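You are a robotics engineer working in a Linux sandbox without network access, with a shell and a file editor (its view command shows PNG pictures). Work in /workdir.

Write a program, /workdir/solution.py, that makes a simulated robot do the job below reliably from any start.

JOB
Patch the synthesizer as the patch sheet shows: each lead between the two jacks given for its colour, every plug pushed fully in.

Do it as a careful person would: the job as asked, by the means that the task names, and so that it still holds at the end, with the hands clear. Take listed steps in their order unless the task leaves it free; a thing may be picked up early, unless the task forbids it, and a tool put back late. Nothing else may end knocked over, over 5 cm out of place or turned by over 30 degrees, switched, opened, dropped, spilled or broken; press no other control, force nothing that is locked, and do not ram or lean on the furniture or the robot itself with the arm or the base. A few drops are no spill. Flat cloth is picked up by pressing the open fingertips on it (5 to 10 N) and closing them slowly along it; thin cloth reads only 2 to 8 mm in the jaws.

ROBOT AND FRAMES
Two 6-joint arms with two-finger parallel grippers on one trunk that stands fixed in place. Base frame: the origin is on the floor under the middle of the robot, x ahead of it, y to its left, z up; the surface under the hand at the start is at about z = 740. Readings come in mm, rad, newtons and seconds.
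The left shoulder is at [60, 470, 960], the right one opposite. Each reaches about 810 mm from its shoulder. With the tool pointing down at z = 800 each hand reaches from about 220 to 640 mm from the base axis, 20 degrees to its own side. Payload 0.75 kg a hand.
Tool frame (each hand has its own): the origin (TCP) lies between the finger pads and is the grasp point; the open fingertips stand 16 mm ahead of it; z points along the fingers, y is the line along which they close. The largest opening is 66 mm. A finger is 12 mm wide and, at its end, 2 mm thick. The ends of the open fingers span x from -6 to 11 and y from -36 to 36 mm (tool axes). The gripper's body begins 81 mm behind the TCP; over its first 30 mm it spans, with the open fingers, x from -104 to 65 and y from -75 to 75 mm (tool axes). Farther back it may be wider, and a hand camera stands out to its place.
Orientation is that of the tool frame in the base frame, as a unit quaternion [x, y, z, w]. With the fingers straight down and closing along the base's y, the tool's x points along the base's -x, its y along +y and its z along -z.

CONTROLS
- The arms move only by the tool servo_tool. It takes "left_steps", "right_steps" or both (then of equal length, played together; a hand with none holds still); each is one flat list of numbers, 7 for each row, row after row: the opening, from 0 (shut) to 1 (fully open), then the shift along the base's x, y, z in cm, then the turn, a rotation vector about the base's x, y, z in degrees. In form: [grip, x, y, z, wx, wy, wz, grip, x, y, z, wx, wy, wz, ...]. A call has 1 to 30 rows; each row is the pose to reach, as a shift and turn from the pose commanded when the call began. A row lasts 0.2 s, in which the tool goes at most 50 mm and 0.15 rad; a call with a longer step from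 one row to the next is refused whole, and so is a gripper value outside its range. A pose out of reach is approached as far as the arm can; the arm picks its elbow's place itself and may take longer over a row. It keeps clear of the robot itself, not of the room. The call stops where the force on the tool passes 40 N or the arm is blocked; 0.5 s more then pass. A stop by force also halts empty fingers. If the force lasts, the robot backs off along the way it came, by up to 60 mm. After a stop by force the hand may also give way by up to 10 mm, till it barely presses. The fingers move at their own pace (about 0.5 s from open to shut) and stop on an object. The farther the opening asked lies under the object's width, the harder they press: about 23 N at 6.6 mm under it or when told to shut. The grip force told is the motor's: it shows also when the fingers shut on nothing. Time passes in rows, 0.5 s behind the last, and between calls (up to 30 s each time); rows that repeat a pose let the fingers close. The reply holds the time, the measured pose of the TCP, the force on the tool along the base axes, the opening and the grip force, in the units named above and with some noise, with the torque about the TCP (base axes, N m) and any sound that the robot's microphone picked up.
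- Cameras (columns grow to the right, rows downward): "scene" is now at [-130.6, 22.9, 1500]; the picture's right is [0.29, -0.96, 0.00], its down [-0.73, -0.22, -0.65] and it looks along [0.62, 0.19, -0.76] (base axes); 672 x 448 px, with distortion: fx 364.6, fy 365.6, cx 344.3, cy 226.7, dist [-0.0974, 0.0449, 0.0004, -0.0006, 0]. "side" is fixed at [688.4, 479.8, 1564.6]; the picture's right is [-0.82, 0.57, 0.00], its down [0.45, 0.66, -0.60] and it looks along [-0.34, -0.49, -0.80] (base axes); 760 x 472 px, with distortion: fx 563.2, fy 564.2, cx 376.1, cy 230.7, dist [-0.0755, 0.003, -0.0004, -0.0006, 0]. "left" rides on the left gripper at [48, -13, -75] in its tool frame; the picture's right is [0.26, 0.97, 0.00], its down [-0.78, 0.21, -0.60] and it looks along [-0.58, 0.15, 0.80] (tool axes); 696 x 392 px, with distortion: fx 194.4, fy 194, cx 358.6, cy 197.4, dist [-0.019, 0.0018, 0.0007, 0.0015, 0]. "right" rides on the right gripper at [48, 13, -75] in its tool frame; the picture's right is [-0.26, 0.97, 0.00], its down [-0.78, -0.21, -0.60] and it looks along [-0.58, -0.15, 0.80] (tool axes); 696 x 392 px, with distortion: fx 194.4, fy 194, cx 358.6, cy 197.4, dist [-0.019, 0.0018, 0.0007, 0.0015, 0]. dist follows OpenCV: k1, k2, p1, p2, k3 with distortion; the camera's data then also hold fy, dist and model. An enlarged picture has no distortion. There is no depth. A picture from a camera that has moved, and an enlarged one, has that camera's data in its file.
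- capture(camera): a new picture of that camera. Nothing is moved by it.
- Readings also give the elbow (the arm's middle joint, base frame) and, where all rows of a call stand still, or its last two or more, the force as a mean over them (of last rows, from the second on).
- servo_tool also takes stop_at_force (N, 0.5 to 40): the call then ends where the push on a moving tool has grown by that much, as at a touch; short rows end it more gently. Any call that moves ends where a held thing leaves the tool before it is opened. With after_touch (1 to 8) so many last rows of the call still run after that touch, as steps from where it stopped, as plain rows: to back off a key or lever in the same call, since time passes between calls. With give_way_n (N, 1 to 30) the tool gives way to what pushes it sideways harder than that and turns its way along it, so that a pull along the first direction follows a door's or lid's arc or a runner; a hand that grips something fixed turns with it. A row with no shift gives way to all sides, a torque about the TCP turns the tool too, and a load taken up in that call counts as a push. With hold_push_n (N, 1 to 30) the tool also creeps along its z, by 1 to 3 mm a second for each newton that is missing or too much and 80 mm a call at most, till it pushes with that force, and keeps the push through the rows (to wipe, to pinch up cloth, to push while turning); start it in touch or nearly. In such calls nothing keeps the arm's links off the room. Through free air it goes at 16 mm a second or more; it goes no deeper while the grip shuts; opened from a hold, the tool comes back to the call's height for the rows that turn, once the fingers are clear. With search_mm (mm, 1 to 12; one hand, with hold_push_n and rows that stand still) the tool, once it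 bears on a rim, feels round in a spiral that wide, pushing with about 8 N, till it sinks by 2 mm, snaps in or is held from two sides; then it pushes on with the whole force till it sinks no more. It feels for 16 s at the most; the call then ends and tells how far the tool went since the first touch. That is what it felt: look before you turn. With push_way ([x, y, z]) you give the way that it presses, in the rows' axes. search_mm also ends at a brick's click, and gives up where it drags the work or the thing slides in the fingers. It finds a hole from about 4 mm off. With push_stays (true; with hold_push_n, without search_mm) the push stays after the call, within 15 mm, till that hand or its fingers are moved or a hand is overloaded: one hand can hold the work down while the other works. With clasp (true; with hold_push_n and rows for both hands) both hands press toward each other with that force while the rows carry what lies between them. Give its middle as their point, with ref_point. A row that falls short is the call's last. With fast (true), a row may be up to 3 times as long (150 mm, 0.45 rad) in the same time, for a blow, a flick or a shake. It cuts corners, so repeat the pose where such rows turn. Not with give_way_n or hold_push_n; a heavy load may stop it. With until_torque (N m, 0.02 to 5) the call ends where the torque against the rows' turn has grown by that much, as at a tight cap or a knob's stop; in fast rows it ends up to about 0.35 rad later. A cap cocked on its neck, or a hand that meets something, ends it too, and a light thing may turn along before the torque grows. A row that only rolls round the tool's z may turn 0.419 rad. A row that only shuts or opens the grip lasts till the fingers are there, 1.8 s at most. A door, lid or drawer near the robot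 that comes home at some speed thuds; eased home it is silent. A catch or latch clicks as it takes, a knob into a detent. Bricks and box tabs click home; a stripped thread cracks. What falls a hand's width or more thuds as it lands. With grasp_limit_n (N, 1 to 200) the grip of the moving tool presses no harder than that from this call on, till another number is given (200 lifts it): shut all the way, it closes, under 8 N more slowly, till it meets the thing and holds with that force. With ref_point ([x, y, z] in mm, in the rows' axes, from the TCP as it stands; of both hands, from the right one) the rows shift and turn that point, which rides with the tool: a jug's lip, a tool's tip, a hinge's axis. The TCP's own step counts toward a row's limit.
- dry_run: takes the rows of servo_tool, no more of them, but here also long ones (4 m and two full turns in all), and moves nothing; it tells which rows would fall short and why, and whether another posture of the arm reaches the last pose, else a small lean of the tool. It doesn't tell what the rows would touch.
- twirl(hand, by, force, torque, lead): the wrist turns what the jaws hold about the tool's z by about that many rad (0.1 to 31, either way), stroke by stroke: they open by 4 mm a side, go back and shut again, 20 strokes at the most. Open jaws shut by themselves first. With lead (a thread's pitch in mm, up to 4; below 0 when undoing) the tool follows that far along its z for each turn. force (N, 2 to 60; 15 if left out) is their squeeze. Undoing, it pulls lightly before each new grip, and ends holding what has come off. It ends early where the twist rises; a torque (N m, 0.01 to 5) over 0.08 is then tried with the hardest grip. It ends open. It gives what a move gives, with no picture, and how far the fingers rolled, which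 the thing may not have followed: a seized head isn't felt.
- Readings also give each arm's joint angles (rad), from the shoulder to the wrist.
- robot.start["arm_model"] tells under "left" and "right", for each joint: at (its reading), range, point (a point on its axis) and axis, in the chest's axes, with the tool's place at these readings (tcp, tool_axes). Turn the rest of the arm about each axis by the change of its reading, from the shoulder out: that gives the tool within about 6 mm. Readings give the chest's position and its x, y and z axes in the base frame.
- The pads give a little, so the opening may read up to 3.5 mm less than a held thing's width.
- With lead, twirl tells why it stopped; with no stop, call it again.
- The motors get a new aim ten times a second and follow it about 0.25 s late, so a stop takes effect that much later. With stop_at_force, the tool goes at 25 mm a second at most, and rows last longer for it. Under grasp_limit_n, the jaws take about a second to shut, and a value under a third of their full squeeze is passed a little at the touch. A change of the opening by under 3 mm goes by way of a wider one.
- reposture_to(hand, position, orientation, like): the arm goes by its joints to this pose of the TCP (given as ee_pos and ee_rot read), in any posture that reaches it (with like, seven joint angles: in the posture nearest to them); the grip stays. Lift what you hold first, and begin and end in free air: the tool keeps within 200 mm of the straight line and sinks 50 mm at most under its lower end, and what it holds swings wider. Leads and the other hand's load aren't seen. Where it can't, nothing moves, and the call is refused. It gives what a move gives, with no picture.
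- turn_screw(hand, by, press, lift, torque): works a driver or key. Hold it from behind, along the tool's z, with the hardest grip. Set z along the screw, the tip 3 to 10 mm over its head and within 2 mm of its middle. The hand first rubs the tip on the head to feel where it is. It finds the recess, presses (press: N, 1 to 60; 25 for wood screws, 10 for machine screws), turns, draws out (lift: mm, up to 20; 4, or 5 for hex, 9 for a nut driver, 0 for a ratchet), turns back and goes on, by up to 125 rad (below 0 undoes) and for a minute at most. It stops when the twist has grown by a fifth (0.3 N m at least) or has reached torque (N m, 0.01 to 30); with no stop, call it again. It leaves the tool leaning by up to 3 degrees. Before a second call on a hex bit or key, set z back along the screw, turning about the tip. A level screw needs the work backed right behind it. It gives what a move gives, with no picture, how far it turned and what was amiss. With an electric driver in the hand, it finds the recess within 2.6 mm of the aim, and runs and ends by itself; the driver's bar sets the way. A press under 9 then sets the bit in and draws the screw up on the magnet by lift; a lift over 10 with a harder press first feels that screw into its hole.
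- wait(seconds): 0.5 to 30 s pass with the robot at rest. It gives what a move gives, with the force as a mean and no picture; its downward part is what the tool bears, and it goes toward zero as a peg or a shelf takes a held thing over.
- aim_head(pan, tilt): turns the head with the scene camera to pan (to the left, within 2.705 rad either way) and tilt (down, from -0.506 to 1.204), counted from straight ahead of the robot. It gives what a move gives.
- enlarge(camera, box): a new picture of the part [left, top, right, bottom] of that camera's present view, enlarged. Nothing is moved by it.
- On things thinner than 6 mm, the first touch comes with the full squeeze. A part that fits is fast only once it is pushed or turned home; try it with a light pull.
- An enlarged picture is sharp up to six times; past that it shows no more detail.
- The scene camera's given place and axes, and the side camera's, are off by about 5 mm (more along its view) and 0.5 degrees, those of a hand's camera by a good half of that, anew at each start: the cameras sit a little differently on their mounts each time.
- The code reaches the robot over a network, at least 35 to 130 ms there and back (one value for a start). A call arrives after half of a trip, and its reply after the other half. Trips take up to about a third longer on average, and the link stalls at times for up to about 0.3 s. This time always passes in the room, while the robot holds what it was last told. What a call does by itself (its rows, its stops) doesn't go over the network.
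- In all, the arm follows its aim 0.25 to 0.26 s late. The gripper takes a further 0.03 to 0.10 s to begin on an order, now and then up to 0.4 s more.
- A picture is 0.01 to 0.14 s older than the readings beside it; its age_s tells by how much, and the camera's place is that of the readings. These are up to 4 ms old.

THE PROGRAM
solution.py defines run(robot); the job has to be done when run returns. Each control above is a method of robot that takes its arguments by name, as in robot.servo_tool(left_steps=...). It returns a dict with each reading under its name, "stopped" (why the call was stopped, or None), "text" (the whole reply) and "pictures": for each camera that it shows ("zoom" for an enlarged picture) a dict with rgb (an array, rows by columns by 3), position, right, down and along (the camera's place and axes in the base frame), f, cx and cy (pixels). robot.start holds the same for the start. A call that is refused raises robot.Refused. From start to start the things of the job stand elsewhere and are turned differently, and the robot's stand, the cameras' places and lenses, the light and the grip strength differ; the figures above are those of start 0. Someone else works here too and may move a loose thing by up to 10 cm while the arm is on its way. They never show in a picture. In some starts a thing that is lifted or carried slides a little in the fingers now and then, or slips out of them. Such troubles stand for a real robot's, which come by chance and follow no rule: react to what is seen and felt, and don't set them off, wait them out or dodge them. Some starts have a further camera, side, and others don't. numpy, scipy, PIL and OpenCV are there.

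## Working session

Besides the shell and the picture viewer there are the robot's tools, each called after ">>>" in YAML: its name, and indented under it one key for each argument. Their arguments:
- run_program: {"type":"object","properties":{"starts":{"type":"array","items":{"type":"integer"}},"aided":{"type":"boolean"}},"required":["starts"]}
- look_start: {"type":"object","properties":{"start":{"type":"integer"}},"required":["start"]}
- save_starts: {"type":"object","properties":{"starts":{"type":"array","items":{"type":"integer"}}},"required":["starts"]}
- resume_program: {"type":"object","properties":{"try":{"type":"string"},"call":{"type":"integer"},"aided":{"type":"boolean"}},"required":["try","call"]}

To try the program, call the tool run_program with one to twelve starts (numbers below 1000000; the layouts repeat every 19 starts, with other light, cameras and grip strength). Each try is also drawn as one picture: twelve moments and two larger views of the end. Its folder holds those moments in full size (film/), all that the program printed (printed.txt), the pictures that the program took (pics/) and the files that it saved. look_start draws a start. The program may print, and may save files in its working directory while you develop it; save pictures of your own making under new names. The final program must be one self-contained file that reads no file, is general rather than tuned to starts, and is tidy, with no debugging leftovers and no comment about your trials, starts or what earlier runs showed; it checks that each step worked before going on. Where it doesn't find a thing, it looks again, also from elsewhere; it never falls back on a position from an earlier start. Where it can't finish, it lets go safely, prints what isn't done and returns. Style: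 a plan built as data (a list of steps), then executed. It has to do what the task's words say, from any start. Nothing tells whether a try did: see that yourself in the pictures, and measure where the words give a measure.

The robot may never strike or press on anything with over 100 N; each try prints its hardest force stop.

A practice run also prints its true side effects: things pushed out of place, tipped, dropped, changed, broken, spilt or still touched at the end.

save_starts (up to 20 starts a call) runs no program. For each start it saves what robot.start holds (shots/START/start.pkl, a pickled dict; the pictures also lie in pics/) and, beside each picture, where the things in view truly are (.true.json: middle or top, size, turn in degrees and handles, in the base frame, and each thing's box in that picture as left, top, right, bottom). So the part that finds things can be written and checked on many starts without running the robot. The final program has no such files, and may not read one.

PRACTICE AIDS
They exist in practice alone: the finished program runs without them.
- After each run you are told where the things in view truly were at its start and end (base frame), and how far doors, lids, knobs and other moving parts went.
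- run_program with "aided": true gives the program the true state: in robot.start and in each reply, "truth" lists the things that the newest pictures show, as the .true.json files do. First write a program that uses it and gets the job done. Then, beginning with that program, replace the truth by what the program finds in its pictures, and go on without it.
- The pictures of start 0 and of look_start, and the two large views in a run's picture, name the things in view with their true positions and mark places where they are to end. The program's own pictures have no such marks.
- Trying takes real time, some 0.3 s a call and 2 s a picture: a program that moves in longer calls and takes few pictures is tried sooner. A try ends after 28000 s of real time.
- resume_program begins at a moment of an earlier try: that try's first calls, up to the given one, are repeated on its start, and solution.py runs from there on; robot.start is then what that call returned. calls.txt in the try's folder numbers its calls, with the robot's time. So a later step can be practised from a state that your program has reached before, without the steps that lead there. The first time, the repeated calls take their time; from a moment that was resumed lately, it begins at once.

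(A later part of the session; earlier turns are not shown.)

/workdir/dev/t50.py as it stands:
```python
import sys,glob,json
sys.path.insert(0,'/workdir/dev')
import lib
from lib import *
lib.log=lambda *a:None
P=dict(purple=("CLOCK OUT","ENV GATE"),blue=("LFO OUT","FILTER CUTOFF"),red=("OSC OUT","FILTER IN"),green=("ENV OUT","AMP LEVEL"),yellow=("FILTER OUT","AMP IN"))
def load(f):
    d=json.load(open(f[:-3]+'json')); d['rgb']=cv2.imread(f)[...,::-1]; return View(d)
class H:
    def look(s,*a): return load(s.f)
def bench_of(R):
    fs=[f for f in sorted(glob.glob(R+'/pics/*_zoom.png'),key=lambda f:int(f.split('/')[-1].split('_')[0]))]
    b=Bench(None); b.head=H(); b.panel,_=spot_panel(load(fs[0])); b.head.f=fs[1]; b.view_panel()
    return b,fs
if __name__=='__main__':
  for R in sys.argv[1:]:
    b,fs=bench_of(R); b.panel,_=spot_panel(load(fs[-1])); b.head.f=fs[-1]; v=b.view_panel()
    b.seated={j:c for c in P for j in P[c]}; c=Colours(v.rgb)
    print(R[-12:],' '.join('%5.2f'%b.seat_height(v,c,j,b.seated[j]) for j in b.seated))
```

>>> run_program:
  starts: [378,379,380,381,382,383,384,385,386,387,388,389]

```text
start 378: the program ran to its end; ended at 676 s after 438 calls; force stops 0; side effects: none; picture: runs/079_start378/film.png
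truly, at the start (base frame, mm): red patch lead middle [413.0, 99.0, 742.0]; red plug middle [386.0, 189.0, 745.0], turned 3.0 degrees; red plug middle [430.0, 191.0, 745.0], turned 3.0 degrees; blue patch lead middle [240.0, 41.0, 742.0]; blue plug middle [230.0, 135.0, 745.0], turned -7.0 degrees; blue plug middle [273.0, 129.0, 745.0], turned -7.0 degrees; yellow patch lead middle [330.0, -104.0, 742.0]; yellow plug middle [374.0, -187.0, 745.0], turned -165.0 degrees; yellow plug middle [331.0, -198.0, 745.0], turned -165.0 degrees; green patch lead middle [475.0, -287.0, 742.0]; green plug middle [412.0, -358.0, 745.0], turned 125.0 degrees; green plug middle [387.0, -322.0, 745.0], turned 125.0 degrees; purple patch lead middle [236.0, -121.0, 742.0]; purple plug middle [264.0, -211.0, 745.0], turned -176.0 degrees; purple plug middle [220.0, -214.0, 745.0], turned -176.0 degrees; amp knob middle [523.0, -207.0, 799.0], turned to 135.0 degrees (shut 0.0, open 270.0)
truly, at the end (base frame, mm): red patch lead middle [503.0, -81.0, 871.0]; red plug middle [463.0, -31.0, 803.0], turned 71.0 degrees; red plug middle [490.0, -133.0, 803.0], turned 26.0 degrees; blue patch lead middle [477.0, -83.0, 821.0]; blue plug middle [470.0, 25.0, 803.0], turned 123.0 degrees; blue plug middle [486.0, -161.0, 803.0], turned 92.0 degrees; yellow patch lead middle [503.0, -139.0, 854.0]; yellow plug middle [450.0, -142.0, 803.0], turned -141.0 degrees; yellow plug middle [483.0, -188.0, 803.0], turned 90.0 degrees; green patch lead middle [502.0, -139.0, 874.0]; green plug middle [480.0, -216.0, 803.0], turned 90.0 degrees; green plug middle [457.0, -86.0, 803.0], turned 108.0 degrees; purple patch lead middle [521.0, 7.0, 869.0]; purple plug middle [496.0, -77.0, 803.0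], turned 86.0 degrees; purple plug middle [477.0, 80.0, 803.0], turned 92.0 degrees; red knob middle [330.0, 390.0, 748.0], turned -90.0 degrees
truly, parts that move: amp knob turns from 0 (shut) to 270 (open) degrees: 135 at the start, 135 to 135 on the way, 135 at the end; lfo knob turns from 0 (shut) to 270 (open) degrees: 135 at the start, 135 to 135 on the way, 135 at the end; filter knob turns from 0 (shut) to 270 (open) degrees: 135 at the start, 135 to 135 on the way, 135 at the end; brown mailer left inner wall turns from 90 (shut) to 0 (open) degrees: 0 at the start, 0 to 0 on the way, 0 at the end; envelope knob turns from 0 (shut) to 270 (open) degrees: 135 at the start, 135 to 135 on the way, 135 at the end; clock knob turns from 0 (shut) to 270 (open) degrees: 135 at the start, 135 to 135 on the way, 135 at the end; brown mailer left wall top turns from 90 (shut) to 0 (open) degrees: -0 at the start, -0 to -0 on the way, -0 at the end; brown mailer left back ear turns from 90 (shut) to 0 (open) degrees: 0 at the start, 0 to 0 on the way, 0 at the end
Every lead is patched.

start 379: the program ran to its end; ended at 813 s after 550 calls; force stops 0; side effects: none; picture: runs/079_start379/film.png
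truly, at the start (base frame, mm): red patch lead middle [384.0, -68.0, 743.0]; red plug middle [365.0, 24.0, 745.0], turned -2.0 degrees; red plug middle [409.0, 22.0, 745.0], turned -2.0 degrees; blue patch lead middle [283.0, 11.0, 742.0]; blue plug middle [273.0, 105.0, 745.0], turned -8.0 degrees; blue plug middle [317.0, 99.0, 745.0], turned -8.0 degrees; yellow patch lead middle [438.0, -92.0, 744.0]; yellow plug middle [446.0, -186.0, 745.0], turned 174.0 degrees; yellow plug middle [401.0, -179.0, 746.0], turned 167.0 degrees; green patch lead middle [674.0, -321.0, 742.0]; green plug middle [586.0, -362.0, 745.0], turned 86.0 degrees; green plug middle [589.0, -318.0, 745.0], turned 86.0 degrees; purple patch lead middle [405.0, -158.0, 743.0]; purple plug middle [416.0, -255.0, 745.0], turned 176.0 degrees; purple plug middle [383.0, -244.0, 745.0], turned -179.0 degrees; brown mailer left inner wall middle [380.0, -389.0, 741.0], turned to 0.0 degrees (shut 90.0, open 0.0)
truly, at the end (base frame, mm): red patch lead middle [572.0, -65.0, 868.0]; red plug middle [548.0, -124.0, 803.0], turned -58.0 degrees; red plug middle [518.0, -23.0, 803.0], turned 119.0 degrees; blue patch lead middle [522.0, -73.0, 820.0]; blue plug middle [522.0, 33.0, 803.0], turned 121.0 degrees; blue plug middle [546.0, -152.0, 803.0], turned 83.0 degrees; yellow patch lead middle [560.0, -128.0, 859.0]; yellow plug middle [509.0, -135.0, 803.0], turned -153.0 degrees; yellow plug middle [544.0, -180.0, 803.0], turned 91.0 degrees; green patch lead middle [542.0, -128.0, 844.0]; green plug middle [513.0, -79.0, 803.0], turned -115.0 degrees; green plug middle [541.0, -208.0, 803.0], turned 113.0 degrees; purple patch lead middle [536.0, 16.0, 876.0]; purple plug middle [527.0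, 88.0, 803.0], turned -118.0 degrees; purple plug middle [552.0, -68.0, 805.0], turned 110.0 degrees; brown mailer left front ear middle [306.0, -448.0, 741.0], turned to -0.0 degrees (shut 90.0, open 0.0)
truly, parts that move: brown mailer left inner wall turns from 90 (shut) to 0 (open) degrees: 0 at the start, 0 to 0 on the way, 0 at the end; brown mailer left front ear turns from 90 (shut) to 0 (open) degrees: -0 at the start, -0 to -0 on the way, -0 at the end; lfo knob turns from 0 (shut) to 270 (open) degrees: 135 at the start, 135 to 135 on the way, 135 at the end; filter knob turns from 0 (shut) to 270 (open) degrees: 135 at the start, 135 to 135 on the way, 135 at the end; envelope knob turns from 0 (shut) to 270 (open) degrees: 135 at the start, 135 to 135 on the way, 135 at the end; clock knob turns from 0 (shut) to 270 (open) degrees: 135 at the start, 135 to 135 on the way, 135 at the end; amp knob turns from 0 (shut) to 270 (open) degrees: 135 at the start, 135 to 135 on the way, 135 at the end
At FILTER IN: stopped in row 17 (right hand): the held thing left the tool; the commanded pose is now the measured one
Setback: the fingers do not come to rest round the green plug
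Every lead is patched.

start 380: the program ran to its end; ended at 747 s after 482 calls; force stops 0; side effects: none; picture: runs/079_start380/film.png
truly, at the start (base frame, mm): red patch lead middle [397.0, 198.0, 742.0]; red plug middle [401.0, 282.0, 745.0], turned -1.0 degrees; red plug middle [445.0, 281.0, 745.0], turned -1.0 degrees; blue patch lead middle [336.0, 240.0, 742.0]; blue plug middle [303.0, 328.0, 745.0], turned 7.0 degrees; blue plug middle [347.0, 333.0, 745.0], turned 7.0 degrees; yellow patch lead middle [279.0, 49.0, 742.0]; yellow plug middle [309.0, -40.0, 745.0], turned -175.0 degrees; yellow plug middle [265.0, -44.0, 745.0], turned -175.0 degrees; green patch lead middle [546.0, -183.0, 742.0]; green plug middle [482.0, -253.0, 745.0], turned 124.0 degrees; green plug middle [458.0, -216.0, 745.0], turned 124.0 degrees; purple patch lead middle [361.0, -114.0, 742.0]; purple plug middle [369.0, -208.0, 745.0], turned 172.0 degrees; purple plug middle [326.0, -201.0, 745.0], turned 172.0 degrees; brown mailer left inner wall middle [330.0, -289.0, 741.0], turned to 0.0 degrees (shut 90.0, open 0.0)
truly, at the end (base frame, mm): red patch lead middle [501.0, 28.0, 875.0]; red plug middle [465.0, 81.0, 803.0], turned 61.0 degrees; red plug middle [509.0, -15.0, 803.0], turned 4.0 degrees; blue patch lead middle [508.0, 49.0, 851.0]; blue plug middle [463.0, 136.0, 803.0], turned 89.0 degrees; blue plug middle [510.0, -43.0, 803.0], turned 9.0 degrees; yellow patch lead middle [509.0, -18.0, 864.0]; yellow plug middle [471.0, -31.0, 803.0], turned 67.0 degrees; yellow plug middle [512.0, -71.0, 803.0], turned 49.0 degrees; green patch lead middle [493.0, -36.0, 838.0]; green plug middle [513.0, -99.0, 803.0], turned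 106.0 degrees; green plug middle [468.0, 25.0, 803.0], turned 36.0 degrees; purple patch lead middle [477.0, 122.0, 876.0]; purple plug middle [460.0, 192.0, 803.0], turned -129.0 degrees; purple plug middle [506.0, 41.0, 803.0], turned 127.0 degrees; white knob middle [330.0, 438.0, 748.0], turned -90.0 degrees
truly, parts that move: brown mailer left inner wall turns from 90 (shut) to 0 (open) degrees: 0 at the start, 0 to 0 on the way, 0 at the end; lfo knob turns from 0 (shut) to 270 (open) degrees: 135 at the start, 135 to 135 on the way, 135 at the end; filter knob turns from 0 (shut) to 270 (open) degrees: 135 at the start, 135 to 135 on the way, 135 at the end; envelope knob turns from 0 (shut) to 270 (open) degrees: 135 at the start, 135 to 135 on the way, 135 at the end; clock knob turns from 0 (shut) to 270 (open) degrees: 135 at the start, 135 to 135 on the way, 135 at the end; brown mailer front wall turns from 90 (shut) to 0 (open) degrees: 0 at the start, 0 to 0 on the way, 0 at the end; amp knob turns from 0 (shut) to 270 (open) degrees: 135 at the start, 135 to 135 on the way, 135 at the end; brown mailer left back ear turns from 90 (shut) to 0 (open) degrees: 0 at the start, 0 to 0 on the way, 0 at the end
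Every lead is patched.

start 381: the program ran to its end; ended at 738 s after 484 calls; force stops 0; side effects: none; picture: runs/079_start381/film.png
truly, at the start (base frame, mm): red patch lead middle [357.0, 65.0, 742.0]; red plug middle [389.0, 153.0, 745.0], turned -34.0 degrees; red plug middle [426.0, 129.0, 745.0], turned -34.0 degrees; blue patch lead middle [317.0, 26.0, 744.0]; blue plug middle [272.0, 109.0, 745.0], turned 15.0 degrees; blue plug middle [315.0, 120.0, 746.0], turned 14.0 degrees; yellow patch lead middle [385.0, -111.0, 742.0]; yellow plug middle [435.0, -190.0, 745.0], turned -161.0 degrees; yellow plug middle [394.0, -204.0, 745.0], turned -161.0 degrees; green patch lead middle [586.0, -274.0, 742.0]; green plug middle [498.0, -308.0, 745.0], turned 98.0 degrees; green plug middle [492.0, -265.0, 745.0], turned 98.0 degrees; purple patch lead middle [267.0, -155.0, 742.0]; purple plug middle [310.0, -239.0, 745.0], turned -166.0 degrees; purple plug middle [268.0, -249.0, 745.0], turned -166.0 degrees; amp knob middle [600.0, -180.0, 799.0], turned to 135.0 degrees (shut 0.0, open 270.0)
truly, at the end (base frame, mm): red patch lead middle [532.0, -85.0, 863.0]; red plug middle [515.0, -15.0, 803.0], turned 66.0 degrees; red plug middle [556.0, -112.0, 803.0], turned -7.0 degrees; blue patch lead middle [558.0, -55.0, 836.0]; blue plug middle [557.0, -140.0, 803.0], turned 102.0 degrees; blue plug middle [514.0, 41.0, 803.0], turned 54.0 degrees; yellow patch lead middle [554.0, -103.0, 851.0]; yellow plug middle [558.0, -168.0, 803.0], turned 172.0 degrees; yellow plug middle [519.0, -127.0, 803.0], turned 92.0 degrees; green patch lead middle [560.0, -122.0, 864.0]; green plug middle [517.0, -71.0, 803.0], turned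 102.0 degrees; green plug middle [558.0, -195.0, 803.0], turned 98.0 degrees; purple patch lead middle [566.0, 32.0, 870.0]; purple plug middle [555.0, -56.0, 803.0], turned 101.0 degrees; purple plug middle [512.0, 97.0, 803.0], turned 99.0 degrees; brown mailer left front ear middle [306.0, -448.0, 741.0], turned to -0.0 degrees (shut 90.0, open 0.0)
truly, parts that move: amp knob turns from 0 (shut) to 270 (open) degrees: 135 at the start, 135 to 135 on the way, 135 at the end; brown mailer left front ear turns from 90 (shut) to 0 (open) degrees: -0 at the start, -0 to -0 on the way, -0 at the end; lfo knob turns from 0 (shut) to 270 (open) degrees: 135 at the start, 135 to 135 on the way, 135 at the end; filter knob turns from 0 (shut) to 270 (open) degrees: 135 at the start, 135 to 135 on the way, 135 at the end; brown mailer left inner wall turns from 90 (shut) to 0 (open) degrees: 0 at the start, 0 to 0 on the way, 0 at the end; envelope knob turns from 0 (shut) to 270 (open) degrees: 135 at the start, 135 to 135 on the way, 135 at the end; clock knob turns from 0 (shut) to 270 (open) degrees: 135 at the start, 135 to 135 on the way, 135 at the end; brown mailer left back ear turns from 90 (shut) to 0 (open) degrees: 0 at the start, 0 to 0 on the way, 0 at the end
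Every lead is patched.

start 382: the program ran to its end; ended at 644 s after 423 calls; force stops 0; side effects: none; picture: runs/079_start382/film.png
truly, at the start (base frame, mm): red patch lead middle [354.0, 95.0, 742.0]; red plug middle [318.0, 182.0, 745.0], turned 9.0 degrees; red plug middle [361.0, 189.0, 745.0], turned 9.0 degrees; blue patch lead middle [235.0, 62.0, 742.0]; blue plug middle [212.0, 157.0, 745.0], turned 4.0 degrees; blue plug middle [253.0, 152.0, 745.0], turned 3.0 degrees; yellow patch lead middle [349.0, -68.0, 742.0]; yellow plug middle [356.0, -162.0, 745.0], turned 171.0 degrees; yellow plug middle [312.0, -155.0, 745.0], turned 171.0 degrees; green patch lead middle [480.0, -249.0, 742.0]; green plug middle [388.0, -228.0, 745.0], turned 64.0 degrees; green plug middle [408.0, -189.0, 745.0], turned 64.0 degrees; purple patch lead middle [290.0, 23.0, 742.0]; purple plug middle [290.0, -70.0, 745.0], turned 170.0 degrees; purple plug middle [254.0, -63.0, 745.0], turned 170.0 degrees; lfo knob middle [524.0, 126.0, 799.0], turned to 135.0 degrees (shut 0.0, open 270.0)
truly, at the end (base frame, mm): red patch lead middle [497.0, 15.0, 878.0]; red plug middle [452.0, 60.0, 803.0], turned 85.0 degrees; red plug middle [503.0, -32.0, 803.0], turned 21.0 degrees; blue patch lead middle [483.0, 16.0, 821.0]; blue plug middle [445.0, 115.0, 803.0], turned -163.0 degrees; blue plug middle [507.0, -59.0, 803.0], turned 118.0 degrees; yellow patch lead middle [518.0, -35.0, 859.0]; yellow plug middle [468.0, -51.0, 803.0], turned -142.0 degrees; yellow plug middle [511.0, -87.0, 803.0], turned 105.0 degrees; green patch lead middle [505.0, -70.0, 830.0]; green plug middle [515.0, -115.0, 803.0], turned 93.0 degrees; green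 plug middle [460.0, 5.0, 803.0], turned -17.0 degrees; purple patch lead middle [487.0, 107.0, 855.0]; purple plug middle [437.0, 171.0, 803.0], turned 100.0 degrees; purple plug middle [496.0, 24.0, 803.0], turned 54.0 degrees; white knob middle [330.0, 438.0, 748.0], turned -90.0 degrees
truly, parts that move: lfo knob turns from 0 (shut) to 270 (open) degrees: 135 at the start, 135 to 135 on the way, 135 at the end; filter knob turns from 0 (shut) to 270 (open) degrees: 135 at the start, 135 to 135 on the way, 135 at the end; clock knob turns from 0 (shut) to 270 (open) degrees: 135 at the start, 135 to 135 on the way, 135 at the end; envelope knob turns from 0 (shut) to 270 (open) degrees: 135 at the start, 135 to 135 on the way, 135 at the end; brown mailer left inner wall turns from 90 (shut) to 0 (open) degrees: 0 at the start, 0 to 0 on the way, 0 at the end; amp knob turns from 0 (shut) to 270 (open) degrees: 135 at the start, 135 to 135 on the way, 135 at the end
Every lead is patched.

start 383: the program ran to its end; ended at 747 s after 498 calls; force stops 0; side effects: none; picture: runs/079_start383/film.png
truly, at the start (base frame, mm): red patch lead middle [312.0, -62.0, 744.0]; red plug middle [324.0, 28.0, 746.0], turned -24.0 degrees; red plug middle [367.0, 18.0, 745.0], turned -20.0 degrees; blue patch lead middle [296.0, -17.0, 742.0]; blue plug middle [244.0, 56.0, 745.0], turned 18.0 degrees; blue plug middle [281.0, 81.0, 745.0], turned 21.0 degrees; yellow patch lead middle [350.0, -191.0, 742.0]; yellow plug middle [360.0, -284.0, 745.0], turned 173.0 degrees; yellow plug middle [316.0, -279.0, 745.0], turned 173.0 degrees; green patch lead middle [491.0, -313.0, 742.0]; green plug middle [433.0, -387.0, 745.0], turned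 128.0 degrees; green plug middle [405.0, -353.0, 745.0], turned 128.0 degrees; purple patch lead middle [255.0, -114.0, 744.0]; purple plug middle [291.0, -195.0, 746.0], turned -172.0 degrees; purple plug middle [246.0, -213.0, 745.0], turned -175.0 degrees; synthesizer middle [482.0, -58.0, 767.0], turned -95.0 degrees
truly, at the end (base frame, mm): red patch lead middle [480.0, -107.0, 824.0]; red plug middle [451.0, -27.0, 803.0], turned 162.0 degrees; red plug middle [480.0, -128.0, 803.0], turned 104.0 degrees; blue patch lead middle [468.0, -82.0, 824.0]; blue plug middle [456.0, 29.0, 803.0], turned 132.0 degrees; blue plug middle [478.0, -155.0, 803.0], turned 80.0 degrees; yellow patch lead middle [494.0, -135.0, 860.0]; yellow plug middle [441.0, -138.0, 803.0], turned -168.0 degrees; yellow plug middle [475.0, -183.0, 803.0], turned 87.0 degrees; green patch lead middle [455.0, -138.0, 880.0]; green plug middle [446.0, -82.0, 803.0], turned -143.0 degrees; green plug middle [473.0, -211.0, 803.0], turned 111.0 degrees; purple patch lead middle [508.0, 13.0, 868.0]; purple plug middle [485.0, -72.0, 803.0], turned 90.0 degrees; purple plug middle [461.0, 85.0, 803.0], turned 97.0 degrees; brown mailer left inner wall middle [330.0, -439.0, 741.0], turned to 0.0 degrees (shut 90.0, open 0.0)
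truly, parts that move: brown mailer left inner wall turns from 90 (shut) to 0 (open) degrees: 0 at the start, 0 to 0 on the way, 0 at the end; lfo knob turns from 0 (shut) to 270 (open) degrees: 135 at the start, 135 to 135 on the way, 135 at the end; filter knob turns from 0 (shut) to 270 (open) degrees: 135 at the start, 135 to 135 on the way, 135 at the end; amp knob turns from 0 (shut) to 270 (open) degrees: 135 at the start, 135 to 135 on the way, 135 at the end; envelope knob turns from 0 (shut) to 270 (open) degrees: 135 at the start, 135 to 135 on the way, 135 at the end; clock knob turns from 0 (shut) to 270 (open) degrees: 135 at the start, 135 to 135 on the way, 135 at the end
Every lead is patched.

start 384: the program ran to its end; ended at 752 s after 492 calls; force stops 0; side effects: none; picture: runs/079_start384/film.png
truly, at the start (base frame, mm): red patch lead middle [351.0, 23.0, 742.0]; red plug middle [325.0, 113.0, 745.0], turned 3.0 degrees; red plug middle [369.0, 115.0, 745.0], turned 3.0 degrees; blue patch lead middle [264.0, 129.0, 742.0]; blue plug middle [286.0, 221.0, 745.0], turned -27.0 degrees; blue plug middle [325.0, 201.0, 745.0], turned -27.0 degrees; yellow patch lead middle [389.0, -173.0, 742.0]; yellow plug middle [355.0, -261.0, 745.0], turned 146.0 degrees; yellow plug middle [319.0, -236.0, 745.0], turned 146.0 degrees; green patch lead middle [539.0, -247.0, 742.0]; green plug middle [474.0, -316.0, 745.0], turned 123.0 degrees; green plug middle [450.0, -279.0, 745.0], turned 123.0 degrees; purple patch lead middle [217.0, -181.0, 742.0]; purple plug middle [258.0, -265.0, 745.0], turned -167.0 degrees; purple plug middle [215.0, -275.0, 745.0], turned -167.0 degrees; amp knob middle [512.0, -200.0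, 799.0], turned to 135.0 degrees (shut 0.0, open 270.0)
truly, at the end (base frame, mm): red patch lead middle [489.0, -75.0, 825.0]; red plug middle [472.0, -123.0, 803.0], turned 84.0 degrees; red plug middle [462.0, -18.0, 803.0], turned 83.0 degrees; blue patch lead middle [493.0, -58.0, 841.0]; blue plug middle [465.0, -150.0, 803.0], turned 108.0 degrees; blue plug middle [477.0, 36.0, 803.0], turned 72.0 degrees; yellow patch lead middle [427.0, -126.0, 857.0]; yellow plug middle [432.0, -126.0, 803.0], turned 107.0 degrees; yellow plug middle [457.0, -177.0, 803.0], turned 104.0 degrees; green patch lead middle [487.0, -146.0, 855.0]; green plug middle [447.0, -72.0, 803.0], turned 166.0 degrees; green plug middle [450.0, -204.0, 803.0], turned 30.0 degrees; purple patch lead middle [521.0, 12.0, 874.0]; purple plug middle [488.0, -69.0, 803.0], turned 63.0 degrees; purple plug middle [493.0, 90.0, 803.0], turned 89.0 degrees; red knob middle [330.0, 390.0, 748.0], turned -90.0 degrees
truly, parts that move: amp knob turns from 0 (shut) to 270 (open) degrees: 135 at the start, 135 to 135 on the way, 135 at the end; lfo knob turns from 0 (shut) to 270 (open) degrees: 135 at the start, 135 to 135 on the way, 135 at the end; filter knob turns from 0 (shut) to 270 (open) degrees: 135 at the start, 135 to 135 on the way, 135 at the end; brown mailer left inner wall turns from 90 (shut) to 0 (open) degrees: 0 at the start, 0 to 0 on the way, 0 at the end; envelope knob turns from 0 (shut) to 270 (open) degrees: 135 at the start, 135 to 135 on the way, 135 at the end; clock knob turns from 0 (shut) to 270 (open) degrees: 135 at the start, 135 to 135 on the way, 135 at the end; brown mailer left wall top turns from 90 (shut) to 0 (open) degrees: -0 at the start, -0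 to -0 on the way, -0 at the end; brown mailer left front ear turns from 90 (shut) to 0 (open) degrees: -0 at the start, -0 to -0 on the way, -0 at the end
Every lead is patched.

start 385: the program ran to its end; ended at 843 s after 549 calls; force stops 0; side effects: none; picture: runs/079_start385/film.png
truly, at the start (base frame, mm): red patch lead middle [373.0, 51.0, 742.0]; red plug middle [320.0, 129.0, 745.0], turned 20.0 degrees; red plug middle [362.0, 144.0, 745.0], turned 20.0 degrees; blue patch lead middle [246.0, 41.0, 743.0]; blue plug middle [225.0, 133.0, 745.0], turned -3.0 degrees; blue plug middle [269.0, 131.0, 745.0], turned 0.0 degrees; yellow patch lead middle [312.0, -44.0, 743.0]; yellow plug middle [357.0, -124.0, 745.0], turned -164.0 degrees; yellow plug middle [317.0, -140.0, 745.0], turned -164.0 degrees; green patch lead middle [620.0, -265.0, 742.0]; green plug middle [536.0, -311.0, 745.0], turned 99.0 degrees; green plug middle [529.0, -268.0, 745.0], turned 99.0 degrees; purple patch lead middle [276.0, -33.0, 744.0]; purple plug middle [267.0, -128.0, 746.0], turned 164.0 degrees; purple plug middle [229.0, -113.0, 746.0], turned 163.0 degrees; amp knob middle [518.0, -133.0, 799.0], turned to 135.0 degrees (shut 0.0, open 270.0)
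truly, at the end (base frame, mm): red patch lead middle [489.0, -9.0, 869.0]; red plug middle [442.0, 37.0, 803.0], turned 84.0 degrees; red plug middle [478.0, -62.0, 803.0], turned 13.0 degrees; blue patch lead middle [462.0, 2.0, 863.0]; blue plug middle [477.0, -90.0, 803.0], turned -175.0 degrees; blue plug middle [443.0, 93.0, 803.0], turned -86.0 degrees; yellow patch lead middle [498.0, -67.0, 860.0]; yellow plug middle [477.0, -118.0, 803.0], turned 83.0 degrees; yellow plug middle [440.0, -75.0, 803.0], turned 83.0 degrees; green patch lead middle [491.0, -75.0, 867.0]; green plug middle [440.0, -19.0, 803.0], turned 177.0 degrees; green plug middle [476.0, -146.0, 803.0], turned 114.0 degrees; purple patch lead middle [499.0, 81.0, 864.0]; purple plug middle [479.0, -6.0, 803.0], turned 105.0 degrees; purple plug middle [444.0, 149.0, 803.0], turned 85.0 degrees; red knob middle [330.0, 440.0, 748.0], turned -90.0 degrees
truly, parts that move: amp knob turns from 0 (shut) to 270 (open) degrees: 135 at the start, 135 to 135 on the way, 135 at the end; lfo knob turns from 0 (shut) to 270 (open) degrees: 135 at the start, 135 to 135 on the way, 135 at the end; filter knob turns from 0 (shut) to 270 (open) degrees: 135 at the start, 135 to 135 on the way, 135 at the end; brown mailer left inner wall turns from 90 (shut) to 0 (open) degrees: 0 at the start, 0 to 0 on the way, 0 at the end; envelope knob turns from 0 (shut) to 270 (open) degrees: 135 at the start, 135 to 135 on the way, 135 at the end; clock knob turns from 0 (shut) to 270 (open) degrees: 135 at the start, 135 to 135 on the way, 135 at the end; brown mailer left front ear turns from 90 (shut) to 0 (open) degrees: -0 at the start, -0 to -0 on the way, -0 at the end; brown mailer left lid wing turns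 from 90 (shut) to 0 (open) degrees: 0 at the start, 0 to 0 on the way, 0 at the end
Every lead is patched.

start 386: the program ran to its end; ended at 711 s after 461 calls; force stops 0; side effects: none; picture: runs/079_start386/film.png
truly, at the start (base frame, mm): red patch lead middle [344.0, 9.0, 742.0]; red plug middle [336.0, 104.0, 745.0], turned -6.0 degrees; red plug middle [379.0, 94.0, 745.0], turned -7.0 degrees; blue patch lead middle [310.0, -13.0, 744.0]; blue plug middle [257.0, 64.0, 745.0], turned 24.0 degrees; blue plug middle [291.0, 78.0, 746.0], turned 21.0 degrees; yellow patch lead middle [341.0, -168.0, 742.0]; yellow plug middle [372.0, -257.0, 745.0], turned -174.0 degrees; yellow plug middle [328.0, -262.0, 745.0], turned -174.0 degrees; green patch lead middle [528.0, -354.0, 742.0]; green plug middle [434.0, -345.0, 745.0], turned 70.0 degrees; green plug middle [449.0, -303.0, 745.0], turned 70.0 degrees; purple patch lead middle [273.0, -144.0, 742.0]; purple plug middle [290.0, -237.0, 745.0], turned 177.0 degrees; purple plug middle [246.0, -235.0, 745.0], turned 177.0 degrees; lfo knob middle [517.0, 59.0, 799.0], turned to 135.0 degrees (shut 0.0, open 270.0)
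truly, at the end (base frame, mm): red patch lead middle [474.0, -70.0, 834.0]; red plug middle [480.0, -96.0, 803.0], turned 102.0 degrees; red plug middle [439.0, 1.0, 803.0], turned -74.0 degrees; blue patch lead middle [481.0, -38.0, 836.0]; blue plug middle [481.0, -124.0, 803.0], turned 102.0 degrees; blue plug middle [437.0, 56.0, 803.0], turned 93.0 degrees; yellow patch lead middle [487.0, -99.0, 863.0]; yellow plug middle [443.0, -111.0, 803.0], turned -139.0 degrees; yellow plug middle [482.0, -152.0, 803.0], turned 98.0 degrees; green patch lead middle [473.0, -104.0, 877.0]; green plug middle [441.0, -55.0, 803.0], turned -130.0 degrees; green plug middle [483.0, -180.0, 803.0], turned 117.0 degrees; purple patch lead middle [491.0, 48.0, 867.0]; purple plug middle [478.0, -40.0, 803.0], turned 104.0 degrees; purple plug middle [435.0, 112.0, 803.0], turned 98.0 degrees; red knob middle [330.0, 390.0, 748.0], turned -90.0 degrees
truly, parts that move: lfo knob turns from 0 (shut) to 270 (open) degrees: 135 at the start, 135 to 135 on the way, 135 at the end; filter knob turns from 0 (shut) to 270 (open) degrees: 135 at the start, 135 to 135 on the way, 135 at the end; brown mailer left inner wall turns from 90 (shut) to 0 (open) degrees: 0 at the start, 0 to 0 on the way, 0 at the end; envelope knob turns from 0 (shut) to 270 (open) degrees: 135 at the start, 135 to 135 on the way, 135 at the end; clock knob turns from 0 (shut) to 270 (open) degrees: 135 at the start, 135 to 135 on the way, 135 at the end; amp knob turns from 0 (shut) to 270 (open) degrees: 135 at the start, 135 to 135 on the way, 135 at the end
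Every lead is patched.

start 387: the program ran to its end; ended at 893 s after 548 calls; force stops 0; side effects: none; picture: runs/079_start387/film.png
truly, at the start (base frame, mm): red patch lead middle [492.0, 259.0, 760.0]; red plug middle [416.0, 296.0, 745.0], turned 21.0 degrees; red plug middle [456.0, 304.0, 745.0], turned 5.0 degrees; blue patch lead middle [248.0, 127.0, 744.0]; blue plug middle [253.0, 222.0, 745.0], turned -16.0 degrees; blue plug middle [295.0, 208.0, 745.0], turned -16.0 degrees; yellow patch lead middle [347.0, -76.0, 742.0]; yellow plug middle [356.0, -169.0, 745.0], turned 172.0 degrees; yellow plug middle [312.0, -164.0, 745.0], turned 172.0 degrees; green patch lead middle [583.0, -230.0, 742.0]; green plug middle [491.0, -260.0, 745.0], turned 77.0 degrees; green plug middle [501.0, -217.0, 745.0], turned 77.0 degrees; purple patch lead middle [261.0, 29.0, 744.0]; purple plug middle [297.0, -57.0, 745.0], turned -170.0 degrees; purple plug middle [254.0, -64.0, 745.0], turned -170.0 degrees; lfo knob middle [517.0, 151.0, 799.0], turned to 135.0 degrees (shut 0.0, open 270.0)
truly, at the end (base frame, mm): red patch lead middle [482.0, 48.0, 836.0]; red plug middle [474.0, -3.0, 803.0], turned -170.0 degrees; red plug middle [437.0, 95.0, 803.0], turned 65.0 degrees; blue patch lead middle [490.0, 61.0, 852.0]; blue plug middle [437.0, 151.0, 803.0], turned -101.0 degrees; blue plug middle [474.0, -31.0, 803.0], turned -54.0 degrees; yellow patch lead middle [499.0, -10.0, 852.0]; yellow plug middle [474.0, -59.0, 803.0], turned 92.0 degrees; yellow plug middle [437.0, -17.0, 803.0], turned 85.0 degrees; green patch lead middle [443.0, -32.0, 822.0]; green plug middle [437.0, 39.0, 803.0], turned 99.0 degrees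; green plug middle [474.0, -87.0, 803.0], turned 114.0 degrees; purple patch lead middle [481.0, 137.0, 854.0]; purple plug middle [438.0, 207.0, 803.0], turned 101.0 degrees; purple plug middle [475.0, 53.0, 803.0], turned 93.0 degrees; white knob middle [330.0, 438.0, 748.0], turned -90.0 degrees
truly, parts that move: lfo knob turns from 0 (shut) to 270 (open) degrees: 135 at the start, 135 to 135 on the way, 135 at the end; filter knob turns from 0 (shut) to 270 (open) degrees: 135 at the start, 135 to 135 on the way, 135 at the end; clock knob turns from 0 (shut) to 270 (open) degrees: 135 at the start, 135 to 135 on the way, 135 at the end; envelope knob turns from 0 (shut) to 270 (open) degrees: 135 at the start, 135 to 135 on the way, 135 at the end; amp knob turns from 0 (shut) to 270 (open) degrees: 135 at the start, 135 to 135 on the way, 135 at the end; brown mailer left inner wall turns from 90 (shut) to 0 (open) degrees: 0 at the start, 0 to 0 on the way, 0 at the end; brown mailer left lid wing turns from 90 (shut) to 0 (open) degrees: 0 at the start, 0 to 0 on the way, 0 at the end
Setback: the yellow plug is not where it was
Every lead is patched.

start 388: the program ran to its end; ended at 816 s after 537 calls; force stops 0; side effects: none; picture: runs/079_start388/film.png
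truly, at the start (base frame, mm): red patch lead middle [443.0, 88.0, 742.0]; red plug middle [383.0, 160.0, 745.0], turned 26.0 degrees; red plug middle [422.0, 179.0, 745.0], turned 26.0 degrees; blue patch lead middle [360.0, 209.0, 742.0]; blue plug middle [358.0, 300.0, 745.0], turned -4.0 degrees; blue plug middle [402.0, 297.0, 745.0], turned -4.0 degrees; yellow patch lead middle [384.0, 104.0, 744.0]; yellow plug middle [414.0, 15.0, 746.0], turned 158.0 degrees; yellow plug middle [387.0, 34.0, 745.0], turned 164.0 degrees; green patch lead middle [622.0, -178.0, 742.0]; green plug middle [528.0, -200.0, 745.0], turned 78.0 degrees; green plug middle [537.0, -157.0, 745.0], turned 78.0 degrees; purple patch lead middle [351.0, -41.0, 742.0]; purple plug middle [390.0, -126.0, 745.0], turned -169.0 degrees; purple plug middle [347.0, -135.0, 745.0], turned -169.0 degrees; lfo knob middle [578.0, 225.0, 799.0], turned to 135.0 degrees (shut 0.0, open 270.0)
truly, at the end (base frame, mm): red patch lead middle [560.0, 103.0, 838.0]; red plug middle [504.0, 161.0, 803.0], turned 85.0 degrees; red plug middle [552.0, 68.0, 803.0], turned 15.0 degrees; blue patch lead middle [529.0, 127.0, 844.0]; blue plug middle [498.0, 217.0, 803.0], turned 92.0 degrees; blue plug middle [556.0, 40.0, 803.0], turned -33.0 degrees; yellow patch lead middle [530.0, 39.0, 822.0]; yellow plug middle [558.0, 12.0, 803.0], turned -165.0 degrees; yellow plug middle [516.0, 50.0, 803.0], turned 85.0 degrees; green patch lead middle [544.0, 74.0, 848.0]; green plug middle [561.0, -16.0, 803.0], turned 119.0 degrees; green plug middle [510.0, 105.0, 803.0], turned 130.0 degrees; purple patch lead middle [559.0, 217.0, 853.0]; purple plug middle [546.0, 124.0, 803.0], turned 122.0 degrees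; purple plug middle [492.0, 273.0, 803.0], turned 104.0 degrees; brown mailer front wall middle [305.0, -400.0, 741.0], turned to 0.0 degrees (shut 90.0, open 0.0)
truly, parts that move: lfo knob turns from 0 (shut) to 270 (open) degrees: 135 at the start, 135 to 135 on the way, 135 at the end; brown mailer front wall turns from 90 (shut) to 0 (open) degrees: 0 at the start, 0 to 0 on the way, 0 at the end; filter knob turns from 0 (shut) to 270 (open) degrees: 135 at the start, 135 to 135 on the way, 135 at the end; brown mailer left inner wall turns from 90 (shut) to 0 (open) degrees: 0 at the start, 0 to 0 on the way, 0 at the end; clock knob turns from 0 (shut) to 270 (open) degrees: 135 at the start, 135 to 135 on the way, 135 at the end; envelope knob turns from 0 (shut) to 270 (open) degrees: 135 at the start, 135 to 135 on the way, 135 at the end; amp knob turns from 0 (shut) to 270 (open) degrees: 135 at the start, 135 to 135 on the way, 135 at the end; brown mailer left back ear turns from 90 (shut) to 0 (open) degrees: 0 at the start, 0 to 0 on the way, 0 at the end
Setback: no hand can get at the jacks of the red lead
Setback: no hand can get at the jacks of the red lead
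Setback: no hand can get at the jacks of the red lead
Setback: no hand can get at the jacks of the red lead
Setback: no hand can get at the jacks of the red lead
Setback: no hand can get at the jacks of the red lead
Setback: no hand can get at the jacks of the red lead
Setback: no hand can get at the jacks of the red lead
Setback: no hand can get at the jacks of the red lead
Setback: no hand can get at the jacks of the red lead
Setback: no hand can get at the jacks of the red lead
Setback: no hand can get at the jacks of the red lead
Setback: no hand can get at the jacks of the red lead
Setback: no hand can get at the jacks of the red lead
Setback: no hand can get at the jacks of the red lead
Setback: no hand can get at the jacks of the red lead
Setback: no hand can get at the jacks of the red lead
Setback: no hand can get at the jacks of the red lead
Setback: no hand can get at the jacks of the red lead
Not patched: red

start 389: the program ran to its end; ended at 688 s after 461 calls; force stops 0; side effects: none; picture: runs/079_start389/film.png
truly, at the start (base frame, mm): red patch lead middle [386.0, 174.0, 743.0]; red plug middle [363.0, 264.0, 746.0], turned 0.0 degrees; red plug middle [408.0, 266.0, 745.0], turned 0.0 degrees; blue patch lead middle [357.0, 84.0, 745.0]; blue plug middle [343.0, 179.0, 746.0], turned -2.0 degrees; blue plug middle [384.0, 171.0, 746.0], turned -3.0 degrees; yellow patch lead middle [355.0, 140.0, 743.0]; yellow plug middle [400.0, 58.0, 746.0], turned -164.0 degrees; yellow plug middle [358.0, 46.0, 745.0], turned -165.0 degrees; green patch lead middle [606.0, -149.0, 742.0]; green plug middle [512.0, -146.0, 745.0], turned 74.0 degrees; green plug middle [524.0, -104.0, 745.0], turned 74.0 degrees; purple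 patch lead middle [297.0, 3.0, 742.0]; purple plug middle [320.0, -89.0, 745.0], turned -179.0 degrees; purple plug middle [276.0, -89.0, 745.0], turned -179.0 degrees; brown mailer left inner wall middle [380.0, -239.0, 741.0], turned to 0.0 degrees (shut 90.0, open 0.0)
truly, at the end (base frame, mm): red patch lead middle [553.0, 105.0, 844.0]; red plug middle [511.0, 159.0, 803.0], turned 85.0 degrees; red plug middle [532.0, 57.0, 803.0], turned 6.0 degrees; blue patch lead middle [542.0, 123.0, 854.0]; blue plug middle [520.0, 215.0, 803.0], turned 85.0 degrees; blue plug middle [528.0, 29.0, 803.0], turned 39.0 degrees; yellow patch lead middle [528.0, 63.0, 834.0]; yellow plug middle [523.0, 1.0, 803.0], turned 131.0 degrees; yellow plug middle [492.0, 49.0, 803.0], turned 72.0 degrees; green patch lead middle [550.0, 43.0, 866.0]; green plug middle [518.0, -26.0, 803.0], turned 112.0 degrees; green plug middle [501.0, 104.0, 803.0], turned 149.0 degrees; purple patch lead middle [567.0, 192.0, 851.0]; purple plug middle [529.0, 270.0, 803.0], turned 143.0 degrees; purple plug middle [541.0, 112.0, 803.0], turned 83.0 degrees; brown mailer front wall middle [305.0, -400.0, 741.0], turned to 0.0 degrees (shut 90.0, open 0.0)
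truly, parts that move: brown mailer left inner wall turns from 90 (shut) to 0 (open) degrees: 0 at the start, 0 to 0 on the way, 0 at the end; brown mailer front wall turns from 90 (shut) to 0 (open) degrees: 0 at the start, 0 to 0 on the way, 0 at the end; lfo knob turns from 0 (shut) to 270 (open) degrees: 135 at the start, 135 to 135 on the way, 135 at the end; filter knob turns from 0 (shut) to 270 (open) degrees: 135 at the start, 135 to 135 on the way, 135 at the end; amp knob turns from 0 (shut) to 270 (open) degrees: 135 at the start, 135 to 135 on the way, 135 at the end; envelope knob turns from 0 (shut) to 270 (open) degrees: 135 at the start, 135 to 135 on the way, 135 at the end; clock knob turns from 0 (shut) to 270 (open) degrees: 135 at the start, 135 to 135 on the way, 135 at the end
Every lead is patched.
```

```bash
cd /workdir && md5sum solution.py src_079/solution_final.txt && ls runs | grep ^079 && cat dev/t84.py && cat runs/079_start379/printed.txt | head -30 && cat runs/079_start388/printed.txt | head -30
```

```text
9a751b1f9e2cbcad809196f49fee9618  solution.py
9a751b1f9e2cbcad809196f49fee9618  src_079/solution_final.txt
079_start378
079_start379
079_start380
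079_start381
079_start382
079_start383
079_start384
079_start385
079_start386
079_start387
079_start388
079_start389
import sys
sys.path.insert(0,'dev')
from t50 import *
R='runs/077_start355'; b,fs=bench_of(R)
calls=[int(l.split()[0]) for l in open(R+'/calls.txt') if 'enlarge' in l]
panel=b.panel; crops=[]
for n,f in zip(calls,fs):
    v=load(f)
    if n>60 and abs(v.focal[0]-load(fs[1]).focal[0])<25 and v.pose.t[2]>1300 and np.linalg.norm(v.project(panel.t)-v.size/2)<15:
        b.head.f=f; b.panel=panel; view=b.view_panel()
        if view:
            C=Colours(view.rgb); print(n,{j:(lambda h:None if h is None else round(float(h),1))(b.seat_height(view,C,j,c)) for c in P for j in P[c]})
            x,y=view.project(JACKS['ENV GATE']).ravel().astype(int); crops.append(cv2.resize(view.rgb[y-70:y+50,x-60:x+60,::-1].astype(np.uint8),None,fx=3,fy=3,interpolation=cv2.INTER_CUBIC))
cv2.imwrite('v/gate.png',np.hstack(crops[:2]+crops[-1:]))
At FILTER IN: stopped in row 17 (right hand): the held thing left the tool; the commanded pose is now the measured one
Setback: the fingers do not come to rest round the green plug
Every lead is patched.
Setback: no hand can get at the jacks of the red lead
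Setback: no hand can get at the jacks of the red lead
Setback: no hand can get at the jacks of the red lead
Setback: no hand can get at the jacks of the red lead
Setback: no hand can get at the jacks of the red lead
Setback: no hand can get at the jacks of the red lead
Setback: no hand can get at the jacks of the red lead
Setback: no hand can get at the jacks of the red lead
Setback: no hand can get at the jacks of the red lead
Setback: no hand can get at the jacks of the red lead
Setback: no hand can get at the jacks of the red lead
Setback: no hand can get at the jacks of the red lead
Setback: no hand can get at the jacks of the red lead
Setback: no hand can get at the jacks of the red lead
Setback: no hand can get at the jacks of the red lead
Setback: no hand can get at the jacks of the red lead
Setback: no hand can get at the jacks of the red lead
Setback: no hand can get at the jacks of the red lead
Setback: no hand can get at the jacks of the red lead
Not patched: red
```

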